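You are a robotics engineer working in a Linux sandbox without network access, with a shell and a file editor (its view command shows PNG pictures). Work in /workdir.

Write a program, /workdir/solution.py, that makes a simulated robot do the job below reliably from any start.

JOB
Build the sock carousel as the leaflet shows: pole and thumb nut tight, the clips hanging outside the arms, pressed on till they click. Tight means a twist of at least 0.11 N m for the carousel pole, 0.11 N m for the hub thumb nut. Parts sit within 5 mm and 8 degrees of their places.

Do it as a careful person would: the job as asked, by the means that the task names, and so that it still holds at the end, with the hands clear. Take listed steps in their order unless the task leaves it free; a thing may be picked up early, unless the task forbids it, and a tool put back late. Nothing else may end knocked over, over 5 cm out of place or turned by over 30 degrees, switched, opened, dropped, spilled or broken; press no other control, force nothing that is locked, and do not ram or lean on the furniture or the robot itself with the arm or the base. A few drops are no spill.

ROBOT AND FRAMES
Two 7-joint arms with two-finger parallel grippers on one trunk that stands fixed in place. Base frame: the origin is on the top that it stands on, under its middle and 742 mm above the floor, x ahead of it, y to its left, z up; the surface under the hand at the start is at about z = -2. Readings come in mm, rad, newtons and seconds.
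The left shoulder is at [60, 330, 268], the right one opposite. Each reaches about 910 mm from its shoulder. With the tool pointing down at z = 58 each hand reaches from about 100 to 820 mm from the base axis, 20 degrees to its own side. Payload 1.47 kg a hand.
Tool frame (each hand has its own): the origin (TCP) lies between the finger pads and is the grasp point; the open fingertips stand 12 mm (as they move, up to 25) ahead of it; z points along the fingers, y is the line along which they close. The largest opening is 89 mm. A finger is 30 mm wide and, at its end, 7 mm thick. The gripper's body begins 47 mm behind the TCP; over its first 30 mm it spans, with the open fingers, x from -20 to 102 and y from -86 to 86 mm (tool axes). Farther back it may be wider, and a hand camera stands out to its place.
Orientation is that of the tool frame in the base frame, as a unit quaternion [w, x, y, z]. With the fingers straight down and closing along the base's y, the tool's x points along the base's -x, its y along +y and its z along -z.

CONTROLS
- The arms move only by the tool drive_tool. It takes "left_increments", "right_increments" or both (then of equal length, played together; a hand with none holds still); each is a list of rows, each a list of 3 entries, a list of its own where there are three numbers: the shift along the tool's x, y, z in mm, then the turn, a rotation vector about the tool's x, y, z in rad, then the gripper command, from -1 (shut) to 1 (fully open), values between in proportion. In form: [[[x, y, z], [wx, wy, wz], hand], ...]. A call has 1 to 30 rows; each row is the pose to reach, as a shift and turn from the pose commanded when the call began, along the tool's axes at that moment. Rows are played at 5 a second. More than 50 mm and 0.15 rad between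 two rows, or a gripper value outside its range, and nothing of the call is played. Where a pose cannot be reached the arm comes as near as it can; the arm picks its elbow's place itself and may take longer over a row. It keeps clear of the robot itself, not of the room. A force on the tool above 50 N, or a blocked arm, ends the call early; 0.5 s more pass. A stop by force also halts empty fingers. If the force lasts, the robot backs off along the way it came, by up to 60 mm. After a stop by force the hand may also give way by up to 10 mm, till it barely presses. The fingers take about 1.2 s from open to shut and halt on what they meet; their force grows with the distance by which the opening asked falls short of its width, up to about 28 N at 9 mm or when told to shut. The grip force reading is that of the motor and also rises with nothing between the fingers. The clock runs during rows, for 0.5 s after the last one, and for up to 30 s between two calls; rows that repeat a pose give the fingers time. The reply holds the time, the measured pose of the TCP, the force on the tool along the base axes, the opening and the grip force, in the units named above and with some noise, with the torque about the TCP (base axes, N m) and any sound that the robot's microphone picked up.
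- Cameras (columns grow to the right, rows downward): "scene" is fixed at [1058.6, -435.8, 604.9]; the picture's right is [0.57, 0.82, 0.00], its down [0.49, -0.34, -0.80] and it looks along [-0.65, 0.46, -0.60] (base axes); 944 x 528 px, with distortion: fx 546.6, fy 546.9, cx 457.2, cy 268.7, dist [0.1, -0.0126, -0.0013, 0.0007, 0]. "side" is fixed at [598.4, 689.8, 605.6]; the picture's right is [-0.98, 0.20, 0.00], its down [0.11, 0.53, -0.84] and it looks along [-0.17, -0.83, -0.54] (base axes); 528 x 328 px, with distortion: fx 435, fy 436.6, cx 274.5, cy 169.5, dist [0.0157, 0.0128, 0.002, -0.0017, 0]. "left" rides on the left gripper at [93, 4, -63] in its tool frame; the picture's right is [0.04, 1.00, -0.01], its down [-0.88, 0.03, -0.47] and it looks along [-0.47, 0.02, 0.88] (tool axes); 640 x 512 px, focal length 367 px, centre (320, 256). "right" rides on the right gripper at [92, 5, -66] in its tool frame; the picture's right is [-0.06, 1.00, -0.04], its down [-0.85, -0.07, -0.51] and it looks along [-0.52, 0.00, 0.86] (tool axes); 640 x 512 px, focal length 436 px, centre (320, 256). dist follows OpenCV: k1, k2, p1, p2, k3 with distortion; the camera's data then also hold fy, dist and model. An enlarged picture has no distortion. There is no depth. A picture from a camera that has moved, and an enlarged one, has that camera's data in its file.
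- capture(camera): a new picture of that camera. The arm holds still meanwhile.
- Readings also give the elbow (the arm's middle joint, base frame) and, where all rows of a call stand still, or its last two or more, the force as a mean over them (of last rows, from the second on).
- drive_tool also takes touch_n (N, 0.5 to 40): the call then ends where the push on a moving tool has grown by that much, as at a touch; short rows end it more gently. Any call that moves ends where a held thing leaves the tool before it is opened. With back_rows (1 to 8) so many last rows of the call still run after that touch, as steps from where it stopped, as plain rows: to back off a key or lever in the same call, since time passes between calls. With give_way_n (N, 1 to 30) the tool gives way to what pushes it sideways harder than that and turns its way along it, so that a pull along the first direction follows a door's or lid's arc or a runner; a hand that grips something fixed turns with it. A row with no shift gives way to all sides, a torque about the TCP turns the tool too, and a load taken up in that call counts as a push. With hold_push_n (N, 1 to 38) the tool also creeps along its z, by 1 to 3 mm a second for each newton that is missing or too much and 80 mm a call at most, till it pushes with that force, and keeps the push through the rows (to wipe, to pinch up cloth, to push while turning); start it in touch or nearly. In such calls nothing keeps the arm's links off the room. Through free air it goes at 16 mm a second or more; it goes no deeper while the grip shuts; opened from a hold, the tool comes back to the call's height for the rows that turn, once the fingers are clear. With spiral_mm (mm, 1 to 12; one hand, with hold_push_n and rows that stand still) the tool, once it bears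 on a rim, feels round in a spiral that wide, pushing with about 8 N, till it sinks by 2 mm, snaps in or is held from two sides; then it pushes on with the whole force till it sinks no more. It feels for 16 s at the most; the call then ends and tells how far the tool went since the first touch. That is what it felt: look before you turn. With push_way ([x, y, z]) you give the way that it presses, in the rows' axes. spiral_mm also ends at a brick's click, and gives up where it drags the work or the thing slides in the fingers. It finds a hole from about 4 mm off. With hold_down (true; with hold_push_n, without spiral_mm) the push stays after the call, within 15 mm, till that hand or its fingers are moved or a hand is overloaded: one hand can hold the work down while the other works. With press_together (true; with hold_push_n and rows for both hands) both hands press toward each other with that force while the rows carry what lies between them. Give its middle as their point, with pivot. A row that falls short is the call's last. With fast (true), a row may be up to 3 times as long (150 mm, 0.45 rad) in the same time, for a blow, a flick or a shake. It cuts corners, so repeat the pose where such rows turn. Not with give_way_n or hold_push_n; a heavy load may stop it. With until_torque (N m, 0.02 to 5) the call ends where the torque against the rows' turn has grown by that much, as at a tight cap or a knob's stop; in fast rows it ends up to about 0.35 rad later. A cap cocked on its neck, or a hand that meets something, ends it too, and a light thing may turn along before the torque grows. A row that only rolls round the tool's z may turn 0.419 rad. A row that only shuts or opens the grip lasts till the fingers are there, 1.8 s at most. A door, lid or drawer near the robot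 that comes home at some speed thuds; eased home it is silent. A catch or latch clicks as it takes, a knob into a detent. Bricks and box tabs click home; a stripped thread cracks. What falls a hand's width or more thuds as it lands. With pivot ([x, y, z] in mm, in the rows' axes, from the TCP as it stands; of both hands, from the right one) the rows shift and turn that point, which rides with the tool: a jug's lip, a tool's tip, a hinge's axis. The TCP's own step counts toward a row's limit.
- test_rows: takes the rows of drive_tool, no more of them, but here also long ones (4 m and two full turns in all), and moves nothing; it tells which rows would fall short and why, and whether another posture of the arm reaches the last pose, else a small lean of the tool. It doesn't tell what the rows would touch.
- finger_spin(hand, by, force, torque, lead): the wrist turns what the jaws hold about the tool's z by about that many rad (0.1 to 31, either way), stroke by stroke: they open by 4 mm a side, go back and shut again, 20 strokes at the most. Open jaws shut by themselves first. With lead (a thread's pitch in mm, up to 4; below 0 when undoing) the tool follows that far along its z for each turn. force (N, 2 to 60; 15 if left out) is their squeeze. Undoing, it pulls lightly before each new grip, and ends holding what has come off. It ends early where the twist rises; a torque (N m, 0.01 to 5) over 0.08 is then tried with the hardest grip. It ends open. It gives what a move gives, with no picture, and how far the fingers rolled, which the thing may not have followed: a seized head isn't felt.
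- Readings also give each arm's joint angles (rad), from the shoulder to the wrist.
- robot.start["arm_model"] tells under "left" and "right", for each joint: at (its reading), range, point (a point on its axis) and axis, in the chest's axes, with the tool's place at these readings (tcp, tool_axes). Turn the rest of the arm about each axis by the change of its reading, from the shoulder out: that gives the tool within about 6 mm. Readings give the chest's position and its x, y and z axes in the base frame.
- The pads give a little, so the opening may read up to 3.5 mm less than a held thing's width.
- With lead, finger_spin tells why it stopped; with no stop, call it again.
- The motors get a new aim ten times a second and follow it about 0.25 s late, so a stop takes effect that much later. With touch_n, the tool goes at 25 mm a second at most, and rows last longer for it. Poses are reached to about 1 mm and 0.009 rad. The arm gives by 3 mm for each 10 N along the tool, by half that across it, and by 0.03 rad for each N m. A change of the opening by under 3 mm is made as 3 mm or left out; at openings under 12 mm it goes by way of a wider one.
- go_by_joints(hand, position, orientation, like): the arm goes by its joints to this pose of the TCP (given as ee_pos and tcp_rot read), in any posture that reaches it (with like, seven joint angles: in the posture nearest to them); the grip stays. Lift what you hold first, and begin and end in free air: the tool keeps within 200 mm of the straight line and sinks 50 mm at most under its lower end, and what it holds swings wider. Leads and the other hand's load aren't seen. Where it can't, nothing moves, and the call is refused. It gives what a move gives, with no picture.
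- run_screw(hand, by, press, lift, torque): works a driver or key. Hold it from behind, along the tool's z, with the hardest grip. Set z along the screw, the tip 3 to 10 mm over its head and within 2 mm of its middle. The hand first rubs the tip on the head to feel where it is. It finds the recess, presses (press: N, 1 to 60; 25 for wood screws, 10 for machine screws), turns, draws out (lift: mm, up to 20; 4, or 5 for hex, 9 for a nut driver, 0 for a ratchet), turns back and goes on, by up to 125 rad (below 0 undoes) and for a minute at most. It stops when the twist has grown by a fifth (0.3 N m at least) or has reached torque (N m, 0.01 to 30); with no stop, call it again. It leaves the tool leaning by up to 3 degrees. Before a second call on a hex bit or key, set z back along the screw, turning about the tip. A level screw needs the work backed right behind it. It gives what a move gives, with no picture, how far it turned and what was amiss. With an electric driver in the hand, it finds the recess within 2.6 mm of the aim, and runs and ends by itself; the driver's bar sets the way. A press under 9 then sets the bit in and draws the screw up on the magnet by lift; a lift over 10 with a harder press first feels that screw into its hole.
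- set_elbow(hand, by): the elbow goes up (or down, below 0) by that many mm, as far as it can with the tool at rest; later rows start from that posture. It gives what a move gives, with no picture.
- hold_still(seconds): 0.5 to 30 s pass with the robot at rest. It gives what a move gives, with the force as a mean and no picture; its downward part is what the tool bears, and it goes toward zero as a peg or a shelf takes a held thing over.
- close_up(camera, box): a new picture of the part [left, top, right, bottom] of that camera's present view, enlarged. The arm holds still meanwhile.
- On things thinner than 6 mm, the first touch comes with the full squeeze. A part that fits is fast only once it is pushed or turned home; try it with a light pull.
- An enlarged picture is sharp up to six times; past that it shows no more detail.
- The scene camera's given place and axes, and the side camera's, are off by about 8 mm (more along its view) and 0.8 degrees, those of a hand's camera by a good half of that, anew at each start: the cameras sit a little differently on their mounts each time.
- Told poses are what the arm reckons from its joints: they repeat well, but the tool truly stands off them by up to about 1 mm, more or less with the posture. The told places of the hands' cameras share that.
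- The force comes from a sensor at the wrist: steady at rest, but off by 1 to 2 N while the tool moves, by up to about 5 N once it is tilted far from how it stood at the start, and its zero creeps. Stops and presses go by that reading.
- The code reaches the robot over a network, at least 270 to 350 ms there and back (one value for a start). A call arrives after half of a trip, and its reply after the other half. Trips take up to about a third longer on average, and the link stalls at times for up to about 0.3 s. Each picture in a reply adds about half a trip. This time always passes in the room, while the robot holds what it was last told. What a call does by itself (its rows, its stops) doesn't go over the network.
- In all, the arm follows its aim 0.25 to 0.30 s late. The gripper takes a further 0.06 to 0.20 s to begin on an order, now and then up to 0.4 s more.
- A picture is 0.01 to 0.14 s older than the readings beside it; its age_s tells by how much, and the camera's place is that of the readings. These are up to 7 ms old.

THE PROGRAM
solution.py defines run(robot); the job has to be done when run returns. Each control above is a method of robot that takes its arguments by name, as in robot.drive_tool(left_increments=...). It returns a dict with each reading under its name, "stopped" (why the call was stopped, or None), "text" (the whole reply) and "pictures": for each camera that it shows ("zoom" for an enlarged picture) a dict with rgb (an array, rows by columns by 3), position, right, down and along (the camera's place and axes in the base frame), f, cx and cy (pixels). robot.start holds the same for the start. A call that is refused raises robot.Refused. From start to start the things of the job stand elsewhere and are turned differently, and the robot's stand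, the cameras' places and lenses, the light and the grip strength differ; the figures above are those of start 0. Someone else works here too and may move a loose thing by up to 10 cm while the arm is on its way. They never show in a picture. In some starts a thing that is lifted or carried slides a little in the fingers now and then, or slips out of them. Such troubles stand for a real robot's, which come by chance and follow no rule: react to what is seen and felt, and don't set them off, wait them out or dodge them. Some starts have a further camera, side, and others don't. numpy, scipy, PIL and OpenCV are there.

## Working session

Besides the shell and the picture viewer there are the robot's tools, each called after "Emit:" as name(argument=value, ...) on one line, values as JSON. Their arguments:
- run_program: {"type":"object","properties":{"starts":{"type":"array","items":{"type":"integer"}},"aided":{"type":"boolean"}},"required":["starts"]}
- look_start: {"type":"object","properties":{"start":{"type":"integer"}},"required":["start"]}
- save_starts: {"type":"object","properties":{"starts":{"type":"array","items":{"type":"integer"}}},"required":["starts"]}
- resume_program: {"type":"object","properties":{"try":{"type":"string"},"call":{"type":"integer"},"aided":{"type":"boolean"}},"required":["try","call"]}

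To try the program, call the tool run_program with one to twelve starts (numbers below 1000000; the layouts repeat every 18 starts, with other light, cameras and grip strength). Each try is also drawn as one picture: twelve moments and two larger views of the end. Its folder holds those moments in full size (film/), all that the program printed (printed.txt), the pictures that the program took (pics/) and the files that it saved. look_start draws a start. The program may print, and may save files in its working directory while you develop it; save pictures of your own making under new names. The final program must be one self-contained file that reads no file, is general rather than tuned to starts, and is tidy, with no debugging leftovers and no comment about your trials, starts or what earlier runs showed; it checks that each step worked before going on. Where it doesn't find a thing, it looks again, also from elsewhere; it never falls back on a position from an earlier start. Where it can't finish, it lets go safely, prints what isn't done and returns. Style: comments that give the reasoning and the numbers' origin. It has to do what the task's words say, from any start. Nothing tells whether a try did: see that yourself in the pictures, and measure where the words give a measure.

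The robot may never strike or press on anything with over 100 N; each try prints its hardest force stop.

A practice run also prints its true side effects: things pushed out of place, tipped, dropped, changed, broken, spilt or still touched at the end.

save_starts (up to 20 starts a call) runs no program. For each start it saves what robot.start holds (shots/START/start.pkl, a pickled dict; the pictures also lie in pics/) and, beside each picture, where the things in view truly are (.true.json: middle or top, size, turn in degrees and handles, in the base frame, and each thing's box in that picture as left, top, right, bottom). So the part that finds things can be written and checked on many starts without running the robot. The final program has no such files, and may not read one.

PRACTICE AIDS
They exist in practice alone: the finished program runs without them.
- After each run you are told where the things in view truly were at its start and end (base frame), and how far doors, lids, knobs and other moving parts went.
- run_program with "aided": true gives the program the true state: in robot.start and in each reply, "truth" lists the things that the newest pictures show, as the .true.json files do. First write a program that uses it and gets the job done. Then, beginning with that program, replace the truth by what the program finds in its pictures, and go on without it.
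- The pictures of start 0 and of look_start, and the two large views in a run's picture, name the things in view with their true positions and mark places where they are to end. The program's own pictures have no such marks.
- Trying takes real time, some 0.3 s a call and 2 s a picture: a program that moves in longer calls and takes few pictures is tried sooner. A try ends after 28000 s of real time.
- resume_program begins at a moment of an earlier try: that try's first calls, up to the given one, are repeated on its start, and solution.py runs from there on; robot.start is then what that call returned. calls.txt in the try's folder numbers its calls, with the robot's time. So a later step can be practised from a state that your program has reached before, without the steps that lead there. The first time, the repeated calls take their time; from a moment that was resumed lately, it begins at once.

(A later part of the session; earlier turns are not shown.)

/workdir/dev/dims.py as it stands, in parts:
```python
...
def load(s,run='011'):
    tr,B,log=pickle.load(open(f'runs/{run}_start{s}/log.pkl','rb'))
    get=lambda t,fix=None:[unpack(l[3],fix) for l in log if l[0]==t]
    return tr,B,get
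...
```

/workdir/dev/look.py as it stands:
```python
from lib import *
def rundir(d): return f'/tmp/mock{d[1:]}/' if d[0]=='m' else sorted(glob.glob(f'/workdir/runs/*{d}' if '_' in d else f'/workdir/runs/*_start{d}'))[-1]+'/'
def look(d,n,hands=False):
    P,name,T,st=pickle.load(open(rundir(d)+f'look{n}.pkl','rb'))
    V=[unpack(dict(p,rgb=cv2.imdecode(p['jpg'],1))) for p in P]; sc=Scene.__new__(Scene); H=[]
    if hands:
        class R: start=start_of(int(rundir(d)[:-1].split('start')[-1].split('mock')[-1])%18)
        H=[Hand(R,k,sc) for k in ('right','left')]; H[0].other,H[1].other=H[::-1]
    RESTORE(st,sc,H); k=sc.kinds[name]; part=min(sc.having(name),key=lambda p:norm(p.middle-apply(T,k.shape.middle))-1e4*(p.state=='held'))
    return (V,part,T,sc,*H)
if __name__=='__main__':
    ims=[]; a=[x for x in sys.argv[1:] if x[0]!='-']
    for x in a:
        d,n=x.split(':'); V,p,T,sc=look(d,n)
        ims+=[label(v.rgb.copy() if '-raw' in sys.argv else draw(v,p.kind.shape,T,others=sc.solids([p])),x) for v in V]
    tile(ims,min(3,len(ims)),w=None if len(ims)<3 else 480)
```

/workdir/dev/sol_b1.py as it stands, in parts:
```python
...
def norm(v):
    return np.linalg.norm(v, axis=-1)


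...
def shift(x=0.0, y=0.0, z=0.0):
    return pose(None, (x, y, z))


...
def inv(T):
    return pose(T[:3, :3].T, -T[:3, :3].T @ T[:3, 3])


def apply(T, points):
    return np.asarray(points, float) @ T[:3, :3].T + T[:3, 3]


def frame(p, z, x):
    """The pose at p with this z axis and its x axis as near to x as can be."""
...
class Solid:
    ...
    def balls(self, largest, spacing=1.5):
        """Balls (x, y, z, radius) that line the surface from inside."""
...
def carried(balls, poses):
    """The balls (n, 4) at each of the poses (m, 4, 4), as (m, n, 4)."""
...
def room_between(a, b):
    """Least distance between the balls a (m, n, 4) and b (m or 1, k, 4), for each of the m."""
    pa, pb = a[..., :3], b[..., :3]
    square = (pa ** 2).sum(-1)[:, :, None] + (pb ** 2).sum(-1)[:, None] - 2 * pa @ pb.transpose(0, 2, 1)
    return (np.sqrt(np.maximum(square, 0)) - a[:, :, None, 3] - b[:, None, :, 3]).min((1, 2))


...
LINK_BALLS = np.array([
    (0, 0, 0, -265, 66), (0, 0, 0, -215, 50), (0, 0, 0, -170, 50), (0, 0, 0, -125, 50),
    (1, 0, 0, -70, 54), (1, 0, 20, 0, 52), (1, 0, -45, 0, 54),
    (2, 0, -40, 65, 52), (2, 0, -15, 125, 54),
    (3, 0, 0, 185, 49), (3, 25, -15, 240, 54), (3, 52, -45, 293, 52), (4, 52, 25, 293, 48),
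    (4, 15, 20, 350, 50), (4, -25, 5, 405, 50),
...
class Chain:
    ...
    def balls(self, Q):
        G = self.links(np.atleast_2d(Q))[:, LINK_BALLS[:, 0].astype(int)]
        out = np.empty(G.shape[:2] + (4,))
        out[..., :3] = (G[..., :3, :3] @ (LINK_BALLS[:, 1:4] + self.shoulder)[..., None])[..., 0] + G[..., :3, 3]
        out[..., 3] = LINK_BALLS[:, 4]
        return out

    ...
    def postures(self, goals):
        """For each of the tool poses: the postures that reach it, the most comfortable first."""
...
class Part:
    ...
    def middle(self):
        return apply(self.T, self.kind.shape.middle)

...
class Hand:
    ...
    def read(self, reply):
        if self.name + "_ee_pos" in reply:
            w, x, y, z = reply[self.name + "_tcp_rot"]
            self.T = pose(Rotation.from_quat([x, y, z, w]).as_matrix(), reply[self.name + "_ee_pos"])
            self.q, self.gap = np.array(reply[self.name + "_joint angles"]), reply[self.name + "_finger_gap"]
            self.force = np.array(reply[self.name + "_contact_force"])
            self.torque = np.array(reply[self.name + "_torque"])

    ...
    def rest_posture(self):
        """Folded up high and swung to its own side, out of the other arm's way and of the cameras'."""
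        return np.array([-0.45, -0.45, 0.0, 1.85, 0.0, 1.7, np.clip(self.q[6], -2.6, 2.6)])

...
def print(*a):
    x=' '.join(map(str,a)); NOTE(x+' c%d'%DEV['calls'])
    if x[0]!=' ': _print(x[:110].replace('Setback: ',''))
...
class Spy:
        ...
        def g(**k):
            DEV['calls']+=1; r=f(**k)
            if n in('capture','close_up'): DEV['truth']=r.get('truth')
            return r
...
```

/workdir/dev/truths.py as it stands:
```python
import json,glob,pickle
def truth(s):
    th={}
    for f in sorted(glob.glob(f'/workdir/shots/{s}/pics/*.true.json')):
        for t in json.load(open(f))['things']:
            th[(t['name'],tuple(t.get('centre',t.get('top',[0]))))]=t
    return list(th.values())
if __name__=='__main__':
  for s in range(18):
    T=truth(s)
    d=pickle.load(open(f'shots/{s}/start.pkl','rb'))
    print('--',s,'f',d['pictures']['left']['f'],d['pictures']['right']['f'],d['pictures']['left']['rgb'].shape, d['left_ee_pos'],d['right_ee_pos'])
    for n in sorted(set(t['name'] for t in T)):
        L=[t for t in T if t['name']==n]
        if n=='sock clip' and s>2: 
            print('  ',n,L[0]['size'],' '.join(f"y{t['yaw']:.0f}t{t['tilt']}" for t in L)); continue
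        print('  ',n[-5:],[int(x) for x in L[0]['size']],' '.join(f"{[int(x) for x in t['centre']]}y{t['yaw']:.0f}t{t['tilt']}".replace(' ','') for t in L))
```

```bash
cd /workdir
cat > dev/cl.sh <<'EOF'
#!/bin/sh
# cl.sh START PATTERN FROM COUNT : log lines after the first match
f=$(ls -d /workdir/runs/*_start$1 | tail -1)/log.txt
awk "/$2/{p=1} p" $f | grep -v "^    \. \|^  refit\|still there" | sed 's/ slid .* #/ #/; s/grasp \[/g[/; s/stopped.*got//; s/ q \[.*//' | tail -n +${3:-1} | head -${4:-50} | cut -c1-150
EOF
chmod +x dev/cl.sh; dev/cl.sh 70 "done nut" 1 75
```

```text
== done nut t 1541 real 3216
inspect clip 3 0.80 moved 1.71 0.02 [831.4 -265.2 34.7] up 1.00 #58 c849 E[ 0.4 -0.2 -0.3] 2/2
seize clip right cost 1.55 g[7.5 -6.2 29.1] [0.0 0.3 -1.0] [-0.0 1.0 0.3] w 28.1 tool z [0.3 0.1 -1.0]
  shut [0.0 0.1 0.0] gap 28.1 [0.0 1.8 0.9]
  hold clip 0.64 34 [-0.1 -0.2 0.0] 0.16 #59 c857 E[-0.6 -0.3 -0.5] 2/1
put clip 0.27 tool z [0.3 0.1 -1.0]
  hold clip 0.59 39 [0.2 -0.0 0.4] 0.24 #60 c859 E[-0.6  0.2 -0.3] 0/0
  hold clip 0.64 35 [-0.1 0.4 -0.3] 0.55 #61 c861 E[ 0.5 -0.2 -0.8] 1/1
  try (0 0) H 0.46 of 6.56 [0.0 0.0 2.9] at [0.6 -0.4]
  HEARD snap c875
  on clip H -4.74 [-0.6 -3.3 23.8] snap
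  seat clip fast 0.68 H -0.23 aside 2.69 angle 1.36 #62 c884 E[-1.  -0.1 -0.3] 1/0
== done clip t 1609 real 3381
inspect clip 3 0.76 moved 0.59 0.02 [796.1 -269.0 34.5] up 1.00 #63 c890 E[ 0.1  0.  -0.5] 2/2
seize clip right cost 1.45 g[7.5 -6.6 30.6] [0.0 0.3 -1.0] [-0.0 1.0 0.3] w 28.1 tool z [0.3 0.1 -1.0]
  shut [0.3 0.8 -0.3] gap 28.1 [0.6 0.9 1.0]
  hold clip 0.65 33 [0.1 0.2 0.1] 0.88 #64 c898 E[ 0.2  0.  -0.6] 1/0
put clip 0.24 tool z [-0.1 -0.2 -1.0]
  hold clip 0.55 43 [0.3 0.1 0.2] 0.59 SLID 0.63 36 [-0.1 0.2 1.0] 0.49 #65 c902 E[-0.1 -0.5 -1.6] 0/1
  hold clip 0.66 33 [-0.2 0.0 -0.2] 0.21 #66 c904 E[-0.1 -0.2 -2.1] 0/1
  try (0 0) H 0.22 of 6.56 [0.3 0.3 0.1] at [0.0 -0.4]
  HEARD snap c914
  on clip H -2.48 [-6.0 0.0 18.5] snap
  seat clip fast 0.72 H -0.76 aside 0.75 angle 1.46 #67 c923 E[ 0.7  0.  -1.1] 0/0
== done clip t 1669 real 3516
inspect clip 3 0.75 moved 1.94 0.04 [758.3 -283.0 33.5] up 0.99 #68 c931 E[ 0.3  0.  -0.5] 6/6
seize clip right cost 1.19 g[7.5 -0.0 28.5] [0.0 0.0 -1.0] [-0.0 1.0 0.0] w 28.1 tool z [-0.0 0.1 -1.0]
  shut [0.4 0.5 0.6] gap 28.1 [0.7 1.9 3.6]
  hold clip 0.66 39 [0.0 -0.1 0.4] 0.13 #69 c939 E[ 0.9 -0.3  0.5] 6/6
put clip 0.26 tool z [0.0 -0.0 -1.0]
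  hold clip 0.61 45 [-0.2 -0.2 0.1] 0.28 #70 c942 E[ 0.5 -0.4  0.6] 0/1
  hold clip 0.62 44 [-0.1 0.0 0.1] 0.12 #71 c944 E[ 0.7 -0.2  0.6] 0/0
  try (0 0) H 0.18 of 6.56 [-0.3 -0.8 3.4] at [0.4 -0.1]
  on clip H -3.82 [-5.1 -3.8 26.6] 
  HEARD snap c973
  pressed clip H -4.44 [-6.0 -3.7 28.3] snap
  seat clip fast 0.65 H -0.56 aside 4.30 angle 1.15 #72 c981 E[-0.1  0.1 -0.8] 1/0
Setback: the clip is not right down. c981
  seat clip set 0.60 H -0.16 aside 4.10 angle 1.19 #73 c987 E[-0.   0.1 -0.3] 1/0
  pressed clip H -5.23 [-6.9 -4.4 39.2] 
  seat clip fast 0.63 H -0.37 aside 4.09 angle 0.61 #74 c1011 E[-0.4  0.7  0.3] 1/0
Setback: the clip is not right down. c1011
  seat clip set 0.63 H -0.44 aside 4.13 angle 1.14 #75 c1017 E[-0.1  0.6  0.3] 1/0
  pressed clip H -5.29 [-7.7 -3.3 38.4] 
  seat clip fast 0.62 H -0.01 aside 7.23 angle 1.82 #76 c1040 E[-0.6  0.3 -0.1] 1/1
Setback: the clip is not right down. c1040
  seat clip set 0.61 H -0.05 aside 7.09 angle 2.49 #77 c1046 E[-0.6  0.3  0.1] 1/1
  pressed clip H -5.26 [-6.4 -4.0 39.6] 
  seat clip fast 0.65 H -0.27 aside 8.65 angle 2.69 #78 c1071 E[0.  0.1 0.2] 1/0
Setback: the clip is not on its seat. c1071
inspect clip 3 0.75 moved 1.14 0.01 [724.9 -276.9 34.5] up 1.00 #79 c1083 E[-0.1 -0.9 -0.5] 2/2
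seize clip right cost 1.16 g[7.5 -0.0 28.5] [0.0 0.0 -1.0] [-0.0 1.0 0.0] w 28.1 tool z [-0.0 0.0 -1.0]
  shut [-0.1 -0.2 -0.1] gap 28.1 [-0.1 1.6 0.7]
  hold clip 0.61 45 [0.2 -0.0 0.3] 0.32 #80 c1092 E[-0.3  0.3 -0.6] 1/1
put clip 0.26 tool z [0.0 0.0 -1.0]
  hold clip 0.11 103 [-0.1 0.0 -0.1] 0.28 #81 c1096 E[ 1.5  1.6 -1.9] 1/5
  hold clip 0.14 93 [-0.0 -0.0 0.0] 0.17 #82 c1098 E[ 8.5  7.5 -5.5] 1/74
  try (0 0) H 14.1 of 6.56 [-1.4 0.1 4.2] at [1.1 1.5]
Setback: the clip slipped out of the fingers. c1106
  STOP go_by_joints stopped (right hand): the held thing left the tool; the commanded pose is now the measured one [ 464. -314.  303.] [0.6 0.6 6.4] c
  HEARD thud, thud c1107
inspect clip 3 0.75 moved 1.46 0.03 [682.9 -293.6 33.7] up 1.00 #83 c1119 E[-0.1 -0.6 -0.3] 6/5
seize clip right cost 1.16 g[7.5 -0.0 28.5] [0.0 0.0 -1.0] [-0.0 1.0 0.0] w 28.1 tool z [0.0 0.1 -1.0]
  shut [-0.6 -0.2 0.7] gap 28.1 [0.5 0.6 3.1]
  hold clip 0.63 43 [-0.1 -0.3 0.1] 0.50 #84 c1127 E[ 0.7 -0.1  0.1] 6/7
put clip 0.27 tool z [-0.0 -0.0 -1.0]
  hold clip 0.20 92 [-0.0 0.0 -0.0] 0.14 #85 c1131 E[ 0.8  0.9 -1.2] 1/5
  hold clip 0.09 92 [-0.0 0.0 -0.0] 0.03 #86 c1133 E[10.   9.4 -5.1] 0/75
  try (0 0) H 13.1 of 6.56 [-1.0 -0.7 5.1] at [1.3 0.7]
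Setback: the clip slipped out of the fingers. c1142
  STOP go_by_joints stopped (right hand): the held thing left the tool; the commanded pose is now the measured one [ 463. -315.  297.] [0.2 0.5 1. ] c
inspect clip 3 0.74 moved 1.79 0.01 [654.0 -284.4 34.6] up 1.00 #87 c1156 E[-0.  -0.4 -0.4] 2/2
seize clip right cost 1.43 g[12.8 0.0 28.4] [-0.4 0.0 -0.9] [0.9 0.0 -0.4] w 13.1 tool z [-0.0 0.4 -0.9]
  shut [-0.2 -0.1 0.2] gap 13.2 [0.2 0.8 0.9]
  hold clip 0.49 50 [-0.1 0.0 0.0] 0.14 SLID 0.73 24 [-2.5 0.1 2.7] 1.33 #88 c1164 E[ 0.2  3.  -1.5] 1/2
```

```bash
cd /workdir; cat > dev/holds.py <<'EOF'
import re,glob,sys,numpy as np
run=sys.argv[1]
for f in sorted(glob.glob(f'runs/{run}_*/log.txt')):
    n=0
    for l in open(f):
        m=re.match(r'  hold (\w+) (\S+) (\d+) .*(slid|SLID) (\S+) (\d+) (\[.*?\]) (\S+) #(\d+) c\d+ E\[(.*)\] (\d+)/(\d+)',l)
        if m:
            n+=1; E=np.array(m[10].split(),float); dt=int(m[11])-int(m[12])
            if np.linalg.norm(E)>2.0 or abs(dt)>2 or m[4]=='SLID': print(f[14:16],m[1],'#'+m[9],m[2],m[4],m[5],m[7],m[8],'E',E,m[11]+'/'+m[12])
    print(f[14:16],'n',n)
EOF
python3 dev/holds.py 027
```

```text
54 pole #4 0.66 SLID 0.73 [-0.3 -0.1 -1.7] 0.50 E [-0.3  0.8  2. ] 0/0
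54 arm #21 0.58 SLID 0.65 [1.7 -0.0 -1.1] 0.57 E [-0.7  0.   2.2] 1/0
54 arm #22 0.64 slid 0.67 [0.1 -0.0 -0.5] 0.10 E [-0.2  0.2  3. ] 0/1
54 arm #25 0.54 SLID 0.69 [0.5 -0.2 0.1] 0.43 E [ 0.9 -0.1  0.7] 0/0
54 arm #26 0.50 SLID 0.60 [0.6 0.1 0.5] 3.08 E [0.3 0.1 2.9] 3/1
54 arm #27 0.46 slid 0.52 [0.2 -0.2 -1.1] 6.44 E [ 0.1 -0.1  2.3] 0/3
54 arm #30 0.68 SLID 0.77 [1.1 -0.0 -0.2] 0.26 E [ 1.  -0.1  1.6] 0/0
54 arm #31 0.63 slid 0.61 [-0.9 -0.1 -0.9] 1.06 E [1.2 1.5 1.4] 0/0
54 arm #36 0.72 SLID 0.79 [0.3 -0.0 -1.2] 0.34 E [-0.7 -0.   0.7] 0/1
54 cover #45 0.54 SLID 0.70 [0.2 -0.3 0.6] 0.69 E [0.7 0.5 0.5] 1/0
54 clip #68 0.35 SLID 0.49 [-0.6 0.3 1.8] 0.68 E [ 0.4 -0.3  0.7] 1/1
54 clip #69 0.47 SLID 0.63 [0.2 -0.2 -1.2] 0.59 E [0.6 0.2 0.4] 1/2
54 clip #73 0.55 SLID 0.67 [-1.7 -0.1 2.7] 0.37 E [ 1.  -2.5 -0.7] 0/1
54 clip #74 0.69 slid 0.70 [-0.2 -0.3 -0.1] 0.47 E [-2.3  0.8 -0.3] 1/1
54 clip #75 0.70 slid 0.70 [-0.3 0.1 0.7] 0.36 E [-1.8  0.7 -0.7] 1/1
54 clip #76 0.70 slid 0.71 [-0.2 0.1 0.2] 0.38 E [-2.7  0.8 -0.4] 0/0
54 clip #78 0.55 SLID 0.63 [-2.0 -0.1 2.3] 0.44 E [-1.2 -1.6 -1.2] 4/3
54 clip #79 0.70 slid 0.70 [0.2 0.2 -0.2] 0.77 E [-2.4  0.6 -0.6] 0/1
54 clip #80 0.69 slid 0.69 [-0.3 -0.3 -0.3] 0.29 E [-2.7  0.8 -0.3] 0/0
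54 clip #81 0.69 slid 0.69 [0.3 0.4 0.2] 0.42 E [-2.   1.  -0.5] 0/0
54 clip #85 0.63 SLID 0.74 [-1.4 -0.1 1.0] 0.12 E [ 0.5 -1.3  0.8] 0/0
54 clip #86 0.74 slid 0.74 [0.4 0.0 -0.2] 0.79 E [ 1.3 -1.4  0.8] 0/0
54 clip #87 0.74 slid 0.73 [0.7 0.1 -0.9] 1.32 E [ 1.5 -2.3  0.9] 0/0
54 clip #89 0.51 SLID 0.61 [1.2 0.3 0.6] 1.25 E [-0.1  0.2  0.2] 2/1
54 clip #101 0.53 SLID 0.69 [-2.3 0.2 1.6] 0.34 E [ 1.2 -1.5 -0.3] 0/0
54 clip #102 0.69 slid 0.69 [-0.0 -0.3 0.2] 0.35 E [ 0.8 -2.2  0.4] 0/0
54 clip #103 0.70 slid 0.70 [0.1 0.1 0.3] 0.26 E [ 0.9 -1.8 -0.1] 0/0
54 clip #106 0.52 SLID 0.60 [-1.6 0.3 1.3] 1.09 E [-0.8 -1.7 -1. ] 12/11
54 clip #107 0.60 slid 0.64 [-0.1 -0.1 -0.5] 1.03 E [ 1.  -2.2 -0.2] 1/1
54 clip #108 0.70 slid 0.69 [0.2 -0.0 0.2] 0.54 E [ 0.7 -1.9  0.7] 0/1
54 n 66
55 pole #2 0.24 SLID 0.70 [-1.5 -0.4 -1.1] 0.35 E [-2.2 -0.9 -0.3] 90/90
55 pole #3 0.54 slid 0.47 [1.0 -0.2 0.5] 0.27 E [ 0.3  0.  -2.4] 0/0
55 pole #4 0.48 SLID 0.62 [0.8 0.1 0.8] 0.32 E [ 0.6 -0.5 -1.2] 0/0
55 arm #14 0.60 SLID 0.70 [1.6 0.2 -1.8] 0.94 E [-0.5  1.5  0. ] 1/0
55 arm #25 0.56 SLID 0.69 [0.7 0.3 -1.8] 0.26 E [1.1 1.  0.1] 0/0
55 arm #26 0.42 SLID 0.65 [0.1 -0.3 0.9] 0.37 E [ 0.7 -0.2 -0.5] 0/0
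55 arm #29 0.65 SLID 0.73 [1.1 -0.0 -1.4] 0.42 E [-0.1  0.7 -0.4] 2/3
55 arm #34 0.43 SLID 0.62 [0.6 0.0 0.4] 0.52 E [ 0.1 -0.1 -0.3] 90/90
55 arm #35 0.68 SLID 0.85 [0.6 -0.0 -0.1] 1.28 E [-0.3 -0.4  0.5] 56/56
55 arm #43 0.64 SLID 0.76 [0.3 -0.1 -0.5] 0.65 E [ 1.  -0.9 -0.6] 41/41
55 arm #45 0.39 SLID 0.51 [1.8 0.0 4.1] 0.44 E [ 1.1  0.6 -2. ] 1/2
55 arm #46 0.54 SLID 0.63 [-1.4 -0.0 -2.1] 1.73 E [ 0.1 -0.2 -1.6] 2/3
55 cover #50 0.73 SLID 0.83 [0.7 -0.0 -0.5] 1.02 E [-0.5 -0.7 -0.1] 1/0
55 cover #51 0.29 SLID 0.71 [3.4 -0.1 2.6] 3.00 E [-0.4 -0.4 -0. ] 3/4
55 clip #74 0.56 SLID 0.66 [0.7 -0.0 0.7] 1.54 E [-0.1  0.1 -0.5] 6/6
55 clip #79 0.51 SLID 0.68 [-0.0 -0.2 1.4] 0.63 E [-0.4 -0.1 -0.8] 6/6
55 clip #84 0.55 SLID 0.68 [0.3 -0.1 1.0] 0.25 E [ 0.1 -0.2 -0.8] 6/6
55 clip #99 0.56 SLID 0.68 [-0.5 0.1 -0.4] 1.20 E [-0.  -0.2  0.2] 2/1
55 clip #100 0.24 slid 0.25 [1.5 -0.2 4.7] 10.8 E [ 0.6  3.5 -4.5] 1/10
55 clip #101 0.17 slid 0.21 [-1.3 0.1 -0.3] 3.37 E [ 14.8   6.  -10.3] 1/44
55 n 58
56 arm #13 0.57 SLID 0.65 [-0.2 0.0 -2.8] 4.81 E [-0.7 -1.3 -1.6] 90/90
56 arm #14 0.31 SLID 0.62 [0.1 -0.0 4.9] 6.28 E [-0.2  0.5 -0.3] 0/0
56 arm #19 0.66 SLID 0.78 [-0.4 0.1 0.6] 0.76 E [-0.  -0.5 -0.9] 9/9
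56 arm #20 0.62 SLID 0.72 [0.8 -0.1 -0.3] 0.41 E [ 0.6 -0.5 -1. ] 0/1
56 arm #25 0.44 SLID 0.54 [-0.9 -0.3 0.7] 0.73 E [-0.4  1.3 -1.8] 1/0
56 arm #40 0.37 SLID 0.66 [-3.4 0.0 4.1] 5.40 E [ 0.7 -0.9 -1.1] 90/90
56 arm #41 0.44 SLID 0.65 [2.7 -0.0 -5.0] 6.85 E [ 1.3 -1.8 -0.2] 0/0
56 clip #57 0.32 SLID 0.71 [-2.5 -0.3 -0.1] 1.05 E [-0.4 -0.3 -2. ] 2/2
56 clip #72 0.57 SLID 0.69 [-0.1 -0.0 1.0] 1.22 E [0.7 0.1 0.4] 6/6
56 n 51
57 n 0
59 arm #18 0.59 SLID 0.75 [-0.4 -0.1 -2.9] 2.12 E [ 0.1 -0.2  1.7] 2/0
59 arm #19 0.70 SLID 0.79 [1.0 -0.0 2.1] 2.51 E [ 1.  -1.1  0.7] 2/2
59 arm #25 0.51 SLID 0.73 [-0.3 0.0 -0.8] 0.26 E [-0.9 -0.4  0.6] 0/1
59 arm #26 0.63 SLID 0.76 [0.5 0.2 0.5] 0.33 E [-1.2 -1.   0.1] 1/1
59 n 19
61 n 0
64 pole #2 0.29 SLID 0.49 [0.0 -0.4 -0.9] 0.29 E [0.9 0.5 0.2] 90/90
64 pole #3 0.34 SLID 0.51 [-2.0 0.1 -2.3] 0.89 E [0.3 0.5 0.8] 1/0
64 pole #4 0.36 SLID 0.48 [-1.2 -0.1 -3.2] 1.30 E [0.  1.7 1.4] 1/1
64 pole #5 0.33 SLID 0.41 [0.9 0.2 2.5] 0.86 E [0.3 1.3 1.1] 1/2
64 arm #18 0.54 SLID 0.61 [5.0 -0.2 9.6] 8.20 E [-5.2  1.2  0.3] 0/1
64 arm #19 0.56 SLID 0.65 [-5.8 -0.1 -8.7] 8.65 E [-0.7  0.4  0.1] 0/1
64 arm #34 0.55 SLID 0.63 [5.1 -0.1 0.0] 7.37 E [-0.8  2.7 -2.3] 7/1
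64 arm #35 0.46 SLID 0.63 [-4.8 -0.1 -0.7] 8.23 E [-0.3 -1.   1.6] 19/19
64 arm #39 0.54 SLID 0.64 [-0.3 0.0 0.4] 1.92 E [ 0.  -0.3  0.3] 2/0
64 arm #42 0.64 SLID 0.80 [-0.3 -0.3 0.4] 2.48 E [0.4 0.1 1.5] 0/2
64 arm #47 0.36 SLID 0.66 [0.2 -0.0 0.9] 0.63 E [-0.2 -0.1  0. ] 1/0
64 arm #52 0.57 SLID 0.66 [0.3 -0.0 0.7] 0.30 E [0.4 0.8 0.7] 89/90
64 arm #55 0.64 SLID 0.75 [0.9 0.2 0.8] 5.26 E [ 2.1 -2.6 -0.3] 90/90
64 arm #56 0.62 SLID 0.73 [0.3 -0.2 -1.6] 3.45 E [0.2 1.1 1.6] 4/5
64 arm #57 0.54 slid 0.62 [-0.7 -0.2 1.3] 2.16 E [0.5 1.2 2.3] 0/2
64 n 45
65 arm #18 0.59 SLID 0.68 [0.4 0.0 0.4] 0.54 E [-0.5 -0.1  0.1] 0/0
65 arm #23 0.62 SLID 0.74 [0.3 -0.0 -0.8] 0.08 E [-0.2 -0.8  0.6] 0/0
65 arm #24 0.32 SLID 0.48 [-5.7 0.1 -8.8] 7.63 E [-1.9 -0.4  6. ] 7/0
65 arm #25 0.27 slid 0.37 [-5.8 -0.1 -8.8] 10.0 E [-0.7 -0.2  6. ] 0/7
65 arm #26 0.42 SLID 0.63 [6.0 0.1 7.8] 7.12 E [ 1.3 -0.8  1.7] 7/7
65 arm #27 0.63 slid 0.66 [-0.3 -0.2 1.1] 0.57 E [ 0.6 -1.3  1.4] 0/0
65 arm #31 0.41 slid 0.44 [-0.2 0.1 0.3] 1.81 E [ 0.  -0.4  2.9] 0/4
65 arm #32 0.24 SLID 0.48 [-2.7 -0.0 -4.7] 8.05 E [-0.5 -0.1  2.8] 8/4
65 arm #33 0.45 slid 0.44 [-6.4 -0.0 -8.8] 10.6 E [ 0.1 -0.4  2.2] 0/4
65 n 24
67 arm #15 0.39 SLID 0.58 [-0.1 -0.0 -1.9] 0.30 E [-1.  -1.3  0.2] 0/0
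67 arm #16 0.52 slid 0.58 [0.4 -0.1 0.6] 0.19 E [-1.2 -1.6  0.1] 0/0
67 arm #19 0.68 SLID 0.79 [0.9 0.1 -0.6] 0.86 E [-0.1  0.3 -0.5] 1/0
67 arm #26 0.58 SLID 0.70 [1.1 -0.3 0.7] 0.43 E [ 0.7 -0.9 -1.4] 1/0
67 arm #35 0.12 SLID 0.45 [6.9 0.1 -0.8] 9.09 E [ 1.3  3.  -2.5] 9/1
67 arm #36 0.62 slid 0.60 [-7.4 0.1 2.7] 9.90 E [ 1.4  3.7 -0.7] 0/9
67 arm #37 0.51 SLID 0.65 [-7.4 0.0 2.1] 9.88 E [-0.2  0.1 -1.4] 10/9
67 n 24
69 arm #25 0.55 SLID 0.65 [0.6 0.2 -0.4] 0.52 E [2.  0.1 0.2] 0/0
69 arm #34 0.64 SLID 0.75 [0.7 0.4 -1.5] 0.47 E [-0.1  1.9  1.1] 0/1
69 arm #35 0.77 slid 0.77 [-0.3 -0.3 0.6] 0.13 E [-0.3  2.   1.1] 0/1
69 arm #38 0.63 SLID 0.73 [1.1 0.1 -2.1] 1.37 E [1.8 1.  0.4] 1/3
69 arm #39 0.54 slid 0.51 [-1.3 -0.1 0.9] 0.97 E [ 1.1 -1.9 -0.3] 0/2
69 arm #41 0.70 slid 0.65 [0.6 -0.1 0.2] 0.87 E [ 0.7 -1.9 -0.5] 0/1
69 arm #43 0.68 SLID 0.79 [1.3 -0.2 -1.0] 0.77 E [ 1.5  1.  -0.3] 3/3
69 arm #44 0.49 SLID 0.73 [-1.3 0.3 -0.3] 3.23 E [-0.7 -0.9  0.3] 3/3
69 arm #46 0.17 SLID 0.45 [-1.8 0.1 -8.6] 12.2 E [-1.6 -1.4  0.7] 13/15
69 arm #47 0.44 slid 0.51 [-0.8 0.1 -0.5] 0.63 E [-2.1 -1.   0.6] 0/2
69 cover #55 0.56 SLID 0.80 [0.2 -0.2 0.9] 0.22 E [ 0.8  0.2 -0.6] 0/0
69 nut #59 0.66 SLID 0.76 [-1.0 0.2 0.6] 3.33 E [-0.1 -1.  -0.8] 26/24
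69 nut #60 0.07 SLID 0.75 [-0.7 -0.0 -3.8] 0.14 E [-0.1 -0.7 -1.3] 0/4
69 nut #61 0.75 slid 0.73 [0.7 -0.1 -0.1] 2.30 E [-0.6 -0.5 -1.4] 0/4
69 nut #62 0.72 slid 0.72 [1.5 0.1 -0.9] 2.45 E [-0.7 -0.1 -1.7] 0/4
69 clip #86 0.26 SLID 0.48 [-0.7 -0.0 1.1] 0.81 E [ 0.9 -0.7 -0.6] 1/0
69 clip #92 0.46 SLID 0.69 [-2.3 0.3 2.2] 2.48 E [ 2.1 -1.5 -1.9] 2/2
69 clip #93 0.69 slid 0.71 [-1.1 -0.1 0.3] 0.76 E [ 2.3 -0.9 -1.8] 1/1
69 clip #94 0.71 slid 0.71 [-0.5 0.2 0.6] 1.10 E [ 2.7 -1.1 -1.8] 0/1
69 clip #95 0.73 slid 0.71 [-1.0 -0.0 0.8] 0.86 E [ 1.8 -1.7 -1.7] 0/1
69 clip #101 0.61 SLID 0.69 [-0.8 -0.2 1.1] 0.79 E [-0.  -0.2 -1.3] 1/1
69 n 67
70 pole #2 0.40 SLID 0.78 [0.6 0.1 4.6] 1.40 E [ 0.  -0.3 -2.8] 89/90
70 pole #3 0.62 slid 0.60 [-0.2 -0.2 1.3] 0.50 E [-1.7  2.4  0.6] 0/1
70 pole #4 0.57 slid 0.62 [-0.3 -0.1 -1.0] 0.40 E [-1.6  2.1 -0.1] 0/2
70 pole #5 0.64 slid 0.64 [-0.4 -0.3 -3.1] 1.28 E [-1.3  1.6  0.3] 0/1
70 arm #14 0.35 SLID 0.58 [0.8 0.3 3.1] 2.92 E [-0.7 -0.6 -0.7] 90/90
70 arm #25 0.33 SLID 0.64 [-0.7 -0.1 -1.4] 5.47 E [ 0.1 -1.3  0.6] 6/5
70 arm #30 0.64 SLID 0.73 [0.5 -0.1 0.7] 0.43 E [ 0.7 -0.5 -0.4] 0/1
70 arm #34 0.26 SLID 0.41 [1.5 -0.3 2.0] 5.39 E [ 0.6 -0.8 -5.4] 5/0
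70 arm #35 0.41 slid 0.47 [0.0 0.1 -1.0] 0.61 E [ 0.7 -0.5 -4.9] 0/5
70 arm #36 0.30 SLID 0.58 [-2.7 0.1 1.8] 8.00 E [-2.2 -2.1 -0.3] 8/5
70 arm #37 0.49 SLID 0.65 [0.8 0.1 -1.2] 1.41 E [-1.3 -1.3 -1.1] 1/3
70 arm #40 0.35 SLID 0.57 [1.7 -0.4 -0.5] 1.40 E [1.4 0.3 2.7] 1/4
70 arm #41 0.30 SLID 0.46 [1.2 0.1 -1.4] 3.17 E [ 1.4 -3.2  1.5] 3/2
70 arm #42 0.48 SLID 0.55 [-0.2 0.0 1.9] 1.04 E [ 1.2 -2.5  0.7] 1/1
70 arm #43 0.44 SLID 0.55 [-1.2 -0.0 1.0] 0.42 E [ 0.8 -0.9  0.5] 0/0
70 cover #47 0.59 SLID 0.83 [-0.3 -0.1 1.6] 0.40 E [ 0.6  0.1 -0.5] 0/0
70 nut #52 0.59 SLID 0.81 [-0.4 -0.2 0.5] 2.11 E [ 0.3 -0.  -0.6] 1/0
70 nut #53 0.05 SLID 0.72 [-1.4 0.1 -2.7] 5.36 E [-0.7  0.3 -1.3] 5/1
70 nut #54 0.66 slid 0.71 [0.3 -0.2 -0.0] 3.43 E [-0.1 -0.  -1.6] 0/7
70 nut #55 0.75 slid 0.74 [0.4 -0.0 -0.2] 2.20 E [-0.4 -0.1 -1.3] 0/6
70 clip #65 0.55 SLID 0.63 [-0.1 0.2 1.0] 0.49 E [-0.1 -0.5 -1.6] 0/1
70 clip #66 0.66 slid 0.68 [-0.7 0.1 0.3] 0.55 E [-0.1 -0.2 -2.1] 0/1
70 clip #81 0.11 slid 0.23 [3.1 0.1 -3.4] 11.5 E [ 1.5  1.6 -1.9] 1/5
70 clip #82 0.14 slid 0.17 [-0.5 -0.0 1.3] 0.54 E [ 8.5  7.5 -5.5] 1/74
70 clip #85 0.20 slid 0.28 [3.0 0.1 -2.1] 11.9 E [ 0.8  0.9 -1.2] 1/5
70 clip #86 0.09 slid 0.13 [0.9 -0.1 4.3] 13.2 E [10.   9.4 -5.1] 0/75
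70 clip #88 0.49 SLID 0.73 [-2.5 0.1 2.7] 1.33 E [ 0.2  3.  -1.5] 1/2
70 clip #89 0.73 slid 0.76 [0.3 -0.1 -0.9] 0.44 E [ 1.3 -3.9 -1.5] 0/1
70 clip #90 0.74 slid 0.71 [-0.2 0.1 -0.6] 0.33 E [ 1.6 -3.2 -1.4] 0/1
70 clip #91 0.72 slid 0.74 [0.6 -0.0 -0.4] 0.14 E [ 1.7 -3.1 -1. ] 0/0
70 n 54
71 pole #2 0.56 SLID 0.71 [0.9 -0.4 -0.0] 0.04 E [ 0.4 -0.2 -0.3] 90/90
71 arm #35 0.48 SLID 0.55 [0.6 0.4 -0.1] 0.29 E [ 0.3 -0.3 -0.8] 0/0
71 arm #39 0.23 SLID 0.49 [1.2 -0.1 2.2] 2.11 E [ 0.1 -1.3 -1.9] 2/5
71 arm #40 0.58 SLID 0.69 [-1.2 -0.0 -0.8] 1.40 E [-0.2 -0.9 -0.9] 1/3
71 clip #68 0.51 SLID 0.62 [-1.1 0.2 3.5] 0.67 E [-0.  -0.2 -0. ] 1/1
71 clip #78 0.53 SLID 0.63 [-0.1 -0.3 1.1] 2.09 E [-0.  -0.2 -0.5] 6/6
71 clip #83 0.40 SLID 0.65 [-2.6 -0.1 0.9] 1.55 E [-0.   2.1  0.4] 0/1
71 clip #84 0.55 SLID 0.69 [0.6 -0.1 0.2] 1.73 E [ 0.3 -0.8  0.6] 2/1
71 clip #85 0.71 slid 0.73 [0.2 -0.0 0.3] 1.79 E [ 0.8 -1.7  0.8] 0/2
71 n 51
```

```bash
cd /workdir; cat dev/lib.py | head -60; cat > /tmp/t.py <<'EOF'
from lib import *
for f in sorted(glob.glob('shots/*/start.pkl'),key=lambda f:int(f.split('/')[1]))[:22]:
    s=pickle.load(open(f,'rb')); P=s['pictures']
    print(f.split('/')[1],[(k,np.round(P[k]['position']).astype(int).tolist(),int(P[k]['f']),P[k]['rgb'].shape[1]) for k in ('scene','side') if k in P])
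print({k:v for k,v in P['scene'].items() if k!='rgb'})
EOF
./py /tmp/t.py; grep -l '"scene"' runs/*/pics/*zoom*.json 2>/dev/null | head; ls runs/027_start56/pics | head -5; ls runs
```

```text
import glob,pickle,sys,os,json,time
os.chdir("/workdir"); sys.path.insert(0,"/workdir/dev")
for f in sorted(glob.glob('/workdir/src/*_*.py')): exec(compile(open(f).read(),f,'exec'))
from truths import truth as true_things
np.set_printoptions(precision=2,suppress=True,linewidth=180)
def start_of(s): return pickle.load(open(f'/workdir/shots/{s}/start.pkl','rb'))
def tile(ims,cols,out='dev/m1.png',w=None):
    if w: ims=[cv2.resize(i,(w,int(i.shape[0]*w/i.shape[1])),interpolation=cv2.INTER_AREA if w<i.shape[1] else cv2.INTER_CUBIC) for i in ims]
    h=max(i.shape[0] for i in ims); w=max(i.shape[1] for i in ims)
    M=np.zeros((h*((len(ims)+cols-1)//cols),w*cols,3),np.uint8)
    for k,i in enumerate(ims):
        if i.ndim==2: i=np.dstack([i]*3)
        M[(k//cols)*h:(k//cols)*h+i.shape[0],(k%cols)*w:(k%cols)*w+i.shape[1]]=i
    cv2.imwrite(out,M[...,::-1])
def label(im,t,at=(4,16),col=(255,0,0),s=.5): cv2.putText(im,str(t),(int(at[0]),int(at[1])),cv2.FONT_HERSHEY_SIMPLEX,s,col,1,cv2.LINE_AA); return im
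def unpack(p,fix=None):
    v=View(p,fix,p.get('white',1.0),[Solid(*b) for b in p['blockers']])
    if fix is None: v.T=p['T']
    return v
def draw(view,shape,T,im=None,S=1.0,others=(),col=None,within=0.4):
    if im is None: im=cv2.resize(view.rgb,None,fx=S,fy=S,interpolation=cv2.INTER_CUBIC)
    vis=shape.visible(view,T,others)
    if len(vis[0])<4: return im
    e=Edges(view,shape,T,within,vis)
    for p,ok in zip((e.pixels+.5)*S-.5,(e.strength>.3)&(np.abs(e.offset)<e.reach)):
        cv2.circle(im,(int(p[0]*16),int(p[1]*16)),18,col or ((0,255,0) if ok else (255,0,255)),-1,cv2.LINE_AA,4)
    return im
exec(open("/workdir/dev/note.py").read())
0 [('scene', [1059, -436, 605], 546, 944), ('side', [598, 690, 606], 435, 528)]
1 [('scene', [1029, -866, 1081], 698, 944), ('side', [1004, -99, 787], 366, 528)]
2 [('scene', [1116, -710, 753], 598, 944), ('side', [1602, -1010, 1240], 435, 528)]
3 [('scene', [1196, -581, 1134], 705, 944), ('side', [1018, -86, 816], 331, 528)]
4 [('scene', [1357, -696, 858], 705, 944), ('side', [2017, -1015, 1381], 443, 528)]
5 [('scene', [1292, -989, 777], 712, 944), ('side', [-161, -707, 604], 410, 528)]
6 [('scene', [948, -661, 802], 586, 944), ('side', [960, -52, 802], 332, 528)]
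7 [('scene', [709, -904, 772], 572, 944), ('side', [985, 157, 783], 354, 528)]
8 [('scene', [1176, -717, 698], 555, 944), ('side', [1719, -1011, 1124], 452, 528)]
9 [('scene', [1241, -393, 681], 577, 944), ('side', [1699, -959, 1106], 430, 528)]
10 [('scene', [1069, 38, 710], 587, 944), ('side', [505, -1156, 711], 433, 528)]
11 [('scene', [1115, -682, 664], 603, 944), ('side', [1346, -1368, 1088], 439, 528)]
12 [('scene', [1247, -1073, 758], 705, 944), ('side', [-178, -682, 589], 398, 528)]
13 [('scene', [1055, -625, 873], 484, 944), ('side', [1026, 53, 874], 351, 528)]
14 [('scene', [1056, -906, 679], 667, 944), ('side', [1554, -1396, 970], 435, 528)]
15 [('scene', [1116, -522, 727], 643, 944), ('side', [1632, -804, 1192], 461, 528)]
16 [('scene', [1088, -494, 790], 549, 944), ('side', [1767, -755, 1073], 443, 528)]
17 [('scene', [1096, -745, 662], 595, 944), ('side', [1606, -1117, 1067], 435, 528)]
{'position': array([1095.8, -745.4,  661.8]), 'right': array([0.58, 0.81, 0.  ]), 'down': array([ 0.49, -0.35, -0.8 ]), 'along': array([-0.65,  0.47, -0.6 ]), 'f': 595.2, 'cx': 478.4, 'cy': 266.2, 'fy': 594.5, 'dist': array([ 0.05, -0.01, -0.  , -0.  ,  0.  ]), 'model': 'radial', 'age_s': 0.042}
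000_left.json
000_left.png
000_right.json
000_right.png
000_scene.json
002_start1
003_start15
004_start15
005_start15
006_start16
006_start4
007_start4
008_start4
009_start4
010_start4
011_start16
011_start3
012_start16
013_start16
014_start16
015_start16
016_start16
017_start16
018_start16
019_start16
020_start16
021_start16
022_start18
022_start22
022_start23
022_start25
022_start28
022_start31
023_start36
023_start37
023_start38
023_start39
023_start40
023_start41
023_start42
023_start43
023_start44
024_start36
025_start37
025_start38
025_start39
025_start40
025_start41
025_start43
025_start44
025_start46
025_start47
025_start49
025_start50
025_start51
026_start16
027_start54
027_start55
027_start56
027_start57
027_start59
027_start61
027_start64
027_start65
027_start67
027_start69
027_start70
027_start71
```

```bash
cd /workdir; for s in 56 59 65 67; do echo "-- $s"; grep -B5 "did not get\|no free way" runs/027_start$s/log.txt | grep -v "refit\|^--\|still there\|== done\|seat" | sed 's/stopped in/in/; s/(right hand)//; s/the force on.*got//' | cut -c1-175 | head -$([ $s = 59 ] && echo 19 || echo 9); done
```

```text
-- 56
inspect arm 3 0.82 moved 1.64 0.05 [306.4 -294.1 14.9] up 0.01 #38 c524 E[ 1.4 -0.1 -0.1] 90/90
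seize arm right cost 4.02 grasp [58.7 24.6 4.8] [-0.3 -1.0 0.0] [-1.0 0.3 0.0] w 9.68 tool z [0.0 0.3 -1.0]
  STOP drive_tool in row 5 :  [ 302. -309.   44.] [-0.5  0.1  0.5] c529
  shut [-0.8 -0.7 5.0] gap 18.6 [-0.5 0.1 0.5]
Setback: the fingers did not get the arm. c531
-- 59
inspect arm 3 0.86 moved 0.32 0.02 [147.3 -258.6 9.9] up -1.00 #33 c476 E[-0.7  0.4 -0.1] 175/175
seize arm left cost 3.25 grasp [59.2 0.0 -18.7] [-0.5 0.0 0.9] [-0.9 0.0 -0.5] w 11.2 tool z [-0.1 -0.4 -0.9]
  shut [-0.4 0.2 5.1] gap 19.6 [0.7 0.0 1.2]
Setback: the fingers did not get the arm. c488
inspect arm 3 0.84 moved 0.31 0.00 [147.5 -258.5 9.8] up -1.00 #34 c504 E[-0.5  0.5 -0.2] 175/175
seize arm left cost 3.26 grasp [82.0 0.0 -18.5] [-0.3 0.0 1.0] [1.0 0.0 0.3] w 11.2 tool z [-0.0 -0.2 -1.0]
  shut [-0.1 0.5 -0.3] gap 11.2 [0.9 0.1 0.9]
Setback: there is no free way for the arm. c527
inspect arm 3 0.81 moved 0.75 0.02 [200.7 -303.1 13.8] up 0.02 #35 c582 E[ 0.7 -0.1 -0.2] 89/90
seize arm left cost 2.59 grasp [50.1 22.4 4.7] [-0.0 -1.0 0.0] [1.0 -0.0 0.0] w 9.34 tool z [-0.0 0.0 -1.0]
  shut [0.2 -0.0 15.6] gap 18.3 [0.7 0.3 0.7]
Setback: the fingers did not get the arm. c602
inspect arm 3 0.73 moved 0.69 0.02 [200.3 -302.9 13.5] up 0.04 #36 c620 E[ 0.3  0.1 -0.5] 88/90
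seize arm left cost 2.53 grasp [50.1 23.9 4.7] [-0.0 -1.0 0.0] [1.0 -0.0 0.0] w 9.34 tool z [-0.0 -0.0 -1.0]
  shut [0.1 0.2 13.7] gap 18.3 [0.6 0.7 0.7]
Setback: the fingers did not get the arm. c629
inspect arm 3 0.83 moved 36.5 0.04 [149.9 -250.2 9.7] up -1.00 #37 c645 E[-0.1  0.8 -0.3] 174/175
seize arm left cost 3.28 grasp [75.8 0.0 -16.3] [-0.0 0.0 1.0] [-1.0 0.0 -0.0] w 11.2 tool z [0.0 0.1 -1.0]
Setback: there is no free way for the arm. c660
-- 65
inspect arm 3 0.83 moved 0.55 0.02 [165.3 -357.1 16.0] up 0.99 #40 c528 E[ 0.3 -0.1 -0. ] 9/9
seize arm right cost 1.91 grasp [12.7 0.0 24.0] [0.7 0.0 -0.7] [0.7 0.0 0.7] w 11.7 tool z [-0.2 -0.6 -0.8]
  shut [0.2 0.5 15.1] gap 20.7 [0.1 -0.1 -0.2]
Setback: the fingers did not get the arm. c540
inspect arm 3 0.85 moved 0.37 0.01 [165.1 -357.3 16.2] up 0.99 #41 c557 E[ 0.1 -0.3  0.2] 9/9
seize arm right cost 1.91 grasp [12.7 0.0 24.0] [0.7 0.0 -0.7] [0.7 0.0 0.7] w 11.7 tool z [-0.2 -0.6 -0.8]
  shut [0.2 -0.3 15.1] gap 20.7 [0.2 -0.2 0.0]
Setback: the fingers did not get the arm. c569
inspect arm 3 0.81 moved 0.32 0.00 [165.0 -357.1 15.9] up 0.99 #42 c586 E[-0.  -0.1 -0.1] 9/9
-- 67
inspect arm 3 0.88 moved 0.84 0.01 [176.6 -312.5 8.3] up 1.00 #40 c570 E[-0.4  0.5 -0.7] 3/2
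seize arm right cost 2.47 grasp [29.4 0.0 28.2] [-0.5 0.0 -0.9] [-0.9 0.0 0.5] w 11.6 tool z [-0.2 0.5 -0.8]
  shut [0.2 -0.2 27.8] gap 20.8 [0.1 -1.3 0.4]
Setback: the fingers did not get the arm. c582
inspect arm 3 0.90 moved 0.30 0.01 [176.4 -312.7 8.2] up 1.00 #41 c597 E[-0.6  0.3 -0.8] 3/2
seize arm right cost 2.61 grasp [29.4 0.0 28.2] [-0.5 0.0 -0.9] [-0.9 0.0 0.5] w 11.6 tool z [-0.3 0.5 -0.8]
  shut [-0.0 -0.4 27.0] gap 20.8 [0.1 -1.3 0.3]
Setback: the fingers did not get the arm. c606
inspect arm 3 0.88 moved 0.25 0.01 [176.5 -312.7 8.4] up 1.00 #42 c621 E[-0.5  0.3 -0.6] 3/2
```

```bash
cd /workdir; cat > dev/selfc.py <<'EOF'
from look import *
import re
for d in sorted(glob.glob('runs/027_*/')):
    s=d[14:16]; L=open(d+'log.txt').read().split('\n'); last=None
    for i,l in enumerate(L):
        if l.startswith('inspect'): n=l.split('#')[1].split()[0]
        if l.startswith('seize arm'):
            sh=[x for x in L[i+1:i+4] if x.startswith('  shut')]
            if not sh: continue
            v=[np.array(x.split(),float) for x in re.findall(r'\[(.*?)\]',l)]; short=np.array(re.findall(r'\[(.*?)\]',sh[0])[0].split(),float)
            V,p,T,sc,R,Lh=look(s,n,True)
            if p.middle[0]>215 or l==last: continue
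            last=l; h=R if ' right ' in l else Lh; tool=T@frame(v[0],v[1],v[2])@shift(z=-short[2])
            B=carried(h.balls(20,True),[tool])[0]; rad=norm(B[:,:2]-R.chain.shoulder[:2])-B[:,3]; j=rad.argmin()
            q=h.chain.postures([tool])[0]; A=h.chain.balls(q[0])[0]; J=LINK_BALLS[:,0]; A0=R.chain.balls(q[0] if h is R else R.rest_posture())[0]
            print(s,h.name,'short %.0f'%short[2],'tcp',tool[:3,3].round(),'min radial %.0f'%rad[j],'z %.0f'%B[j,2],'in tool',apply(inv(tool),B[j,:3]).round(),'tool-link',[int(room_between(B[None],A0[None,J==k])[0]) for k in range(4)],'wrist-link',[int(room_between(A[None,J>=6],A0[None,J==k])[0]) for k in range(4)])
EOF
./py dev/selfc.py; sed -n 538,541p runs/027_start65/calls.txt
```

```text
55 right short 1 tcp [ 195. -393.   35.] min radial 121 z 20 in tool [-15. -16.  24.] tool-link [55, 89, 176, 296] wrist-link [114, 74, 102, 195]
55 left short -0 tcp [ 169. -350.   35.] min radial 84 z 16 in tool [-14. -16.  24.] tool-link [18, 45, 162, 268] wrist-link [67, 39, 109, 169]
59 left short 5 tcp [ 152. -242.   36.] min radial 66 z 142 in tool [ 99.   2. -73.] tool-link [16, 30, 160, 260] wrist-link [97, 90, 160, 185]
59 left short -0 tcp [ 158. -223.   33.] min radial 110 z 131 in tool [-43.  -4. -92.] tool-link [54, 68, 180, 258] wrist-link [88, 70, 140, 167]
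59 left short 16 tcp [ 198. -311.   52.] min radial 79 z 96 in tool [  0.  53. -43.] tool-link [29, 40, 148, 251] wrist-link [66, 30, 94, 140]
59 left short 14 tcp [ 199. -311.   51.] min radial 81 z 96 in tool [  0.  53. -43.] tool-link [30, 44, 150, 253] wrist-link [69, 34, 98, 145]
59 left short -0 tcp [ 162. -202.   29.] min radial 123 z 142 in tool [ 95.   3. -67.] tool-link [66, 79, 192, 276] wrist-link [168, 168, 255, 297]
64 right short 0 tcp [ 175. -477.   38.] min radial 130 z 78 in tool [  0. -53. -43.] tool-link [81, 98, 170, 248] wrist-link [120, 112, 131, 157]
64 right short 0 tcp [ 206. -338.   44.] min radial 118 z 37 in tool [14. 16. 24.] tool-link [57, 71, 118, 215] wrist-link [135, 133, 161, 169]
65 right short 15 tcp [ 177. -323.   56.] min radial 81 z 91 in tool [  0.  53. -43.] tool-link [31, 41, 101, 217] wrist-link [89, 79, 118, 151]
65 right short 15 tcp [ 177. -323.   56.] min radial 80 z 91 in tool [ -0.  53. -43.] tool-link [30, 40, 101, 217] wrist-link [88, 79, 118, 151]
65 right short 16 tcp [ 177. -322.   57.] min radial 81 z 91 in tool [  0.  53. -43.] tool-link [30, 40, 100, 217] wrist-link [88, 79, 118, 151]
65 right short 16 tcp [ 177. -323.   57.] min radial 80 z 92 in tool [  0.  53. -43.] tool-link [30, 40, 100, 217] wrist-link [88, 79, 118, 151]
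67 right short -0 tcp [ 182. -139.   35.] min radial 190 z 125 in tool [-24. -37. -87.] tool-link [133, 147, 220, 321] wrist-link [169, 118, 136, 207]
67 right short -1 tcp [ 199. -238.   43.] min radial 112 z 155 in tool [ 95.  -4. -80.] tool-link [62, 64, 159, 284] wrist-link [136, 65, 95, 201]
67 right short 28 tcp [ 177. -314.   60.] min radial 77 z 96 in tool [  0. -53. -43.] tool-link [27, 41, 126, 222] wrist-link [82, 69, 104, 144]
67 right short 27 tcp [ 177. -313.   59.] min radial 77 z 96 in tool [  0. -53. -43.] tool-link [27, 43, 126, 222] wrist-link [83, 70, 105, 145]
67 right short 27 tcp [ 177. -314.   60.] min radial 77 z 96 in tool [  0. -53. -43.] tool-link [26, 41, 126, 222] wrist-link [82, 69, 104, 144]
67 right short 27 tcp [ 177. -314.   59.] min radial 77 z 96 in tool [  0. -53. -43.] tool-link [27, 42, 126, 222] wrist-link [83, 70, 105, 145]
67 right short 28 tcp [ 177. -314.   60.] min radial 78 z 96 in tool [  0. -53. -43.] tool-link [27, 41, 126, 221] wrist-link [83, 70, 104, 145]
67 right short 27 tcp [ 177. -313.   59.] min radial 78 z 96 in tool [  0. -53. -43.] tool-link [27, 43, 126, 221] wrist-link [83, 71, 105, 145]
69 right short 0 tcp [189. -70.  35.] min radial 249 z 77 in tool [  0.  53. -43.] tool-link [193, 204, 258, 340] wrist-link [205, 165, 173, 223]
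70 right short -0 tcp [ 137. -136.   26.] min radial 180 z 11 in tool [-14. -16.  24.] tool-link [114, 153, 226, 323] wrist-link [179, 146, 158, 216]
71 right short -0 tcp [ 199. -135.   37.] min radial 145 z 134 in tool [106.  -3. -74.] tool-link [95, 103, 192, 307] wrist-link [183, 120, 136, 213]
538 940.1 s drive_tool
539 941.1 s drive_tool
540 942.8 s drive_tool
541 945.2 s go_by_joints
```

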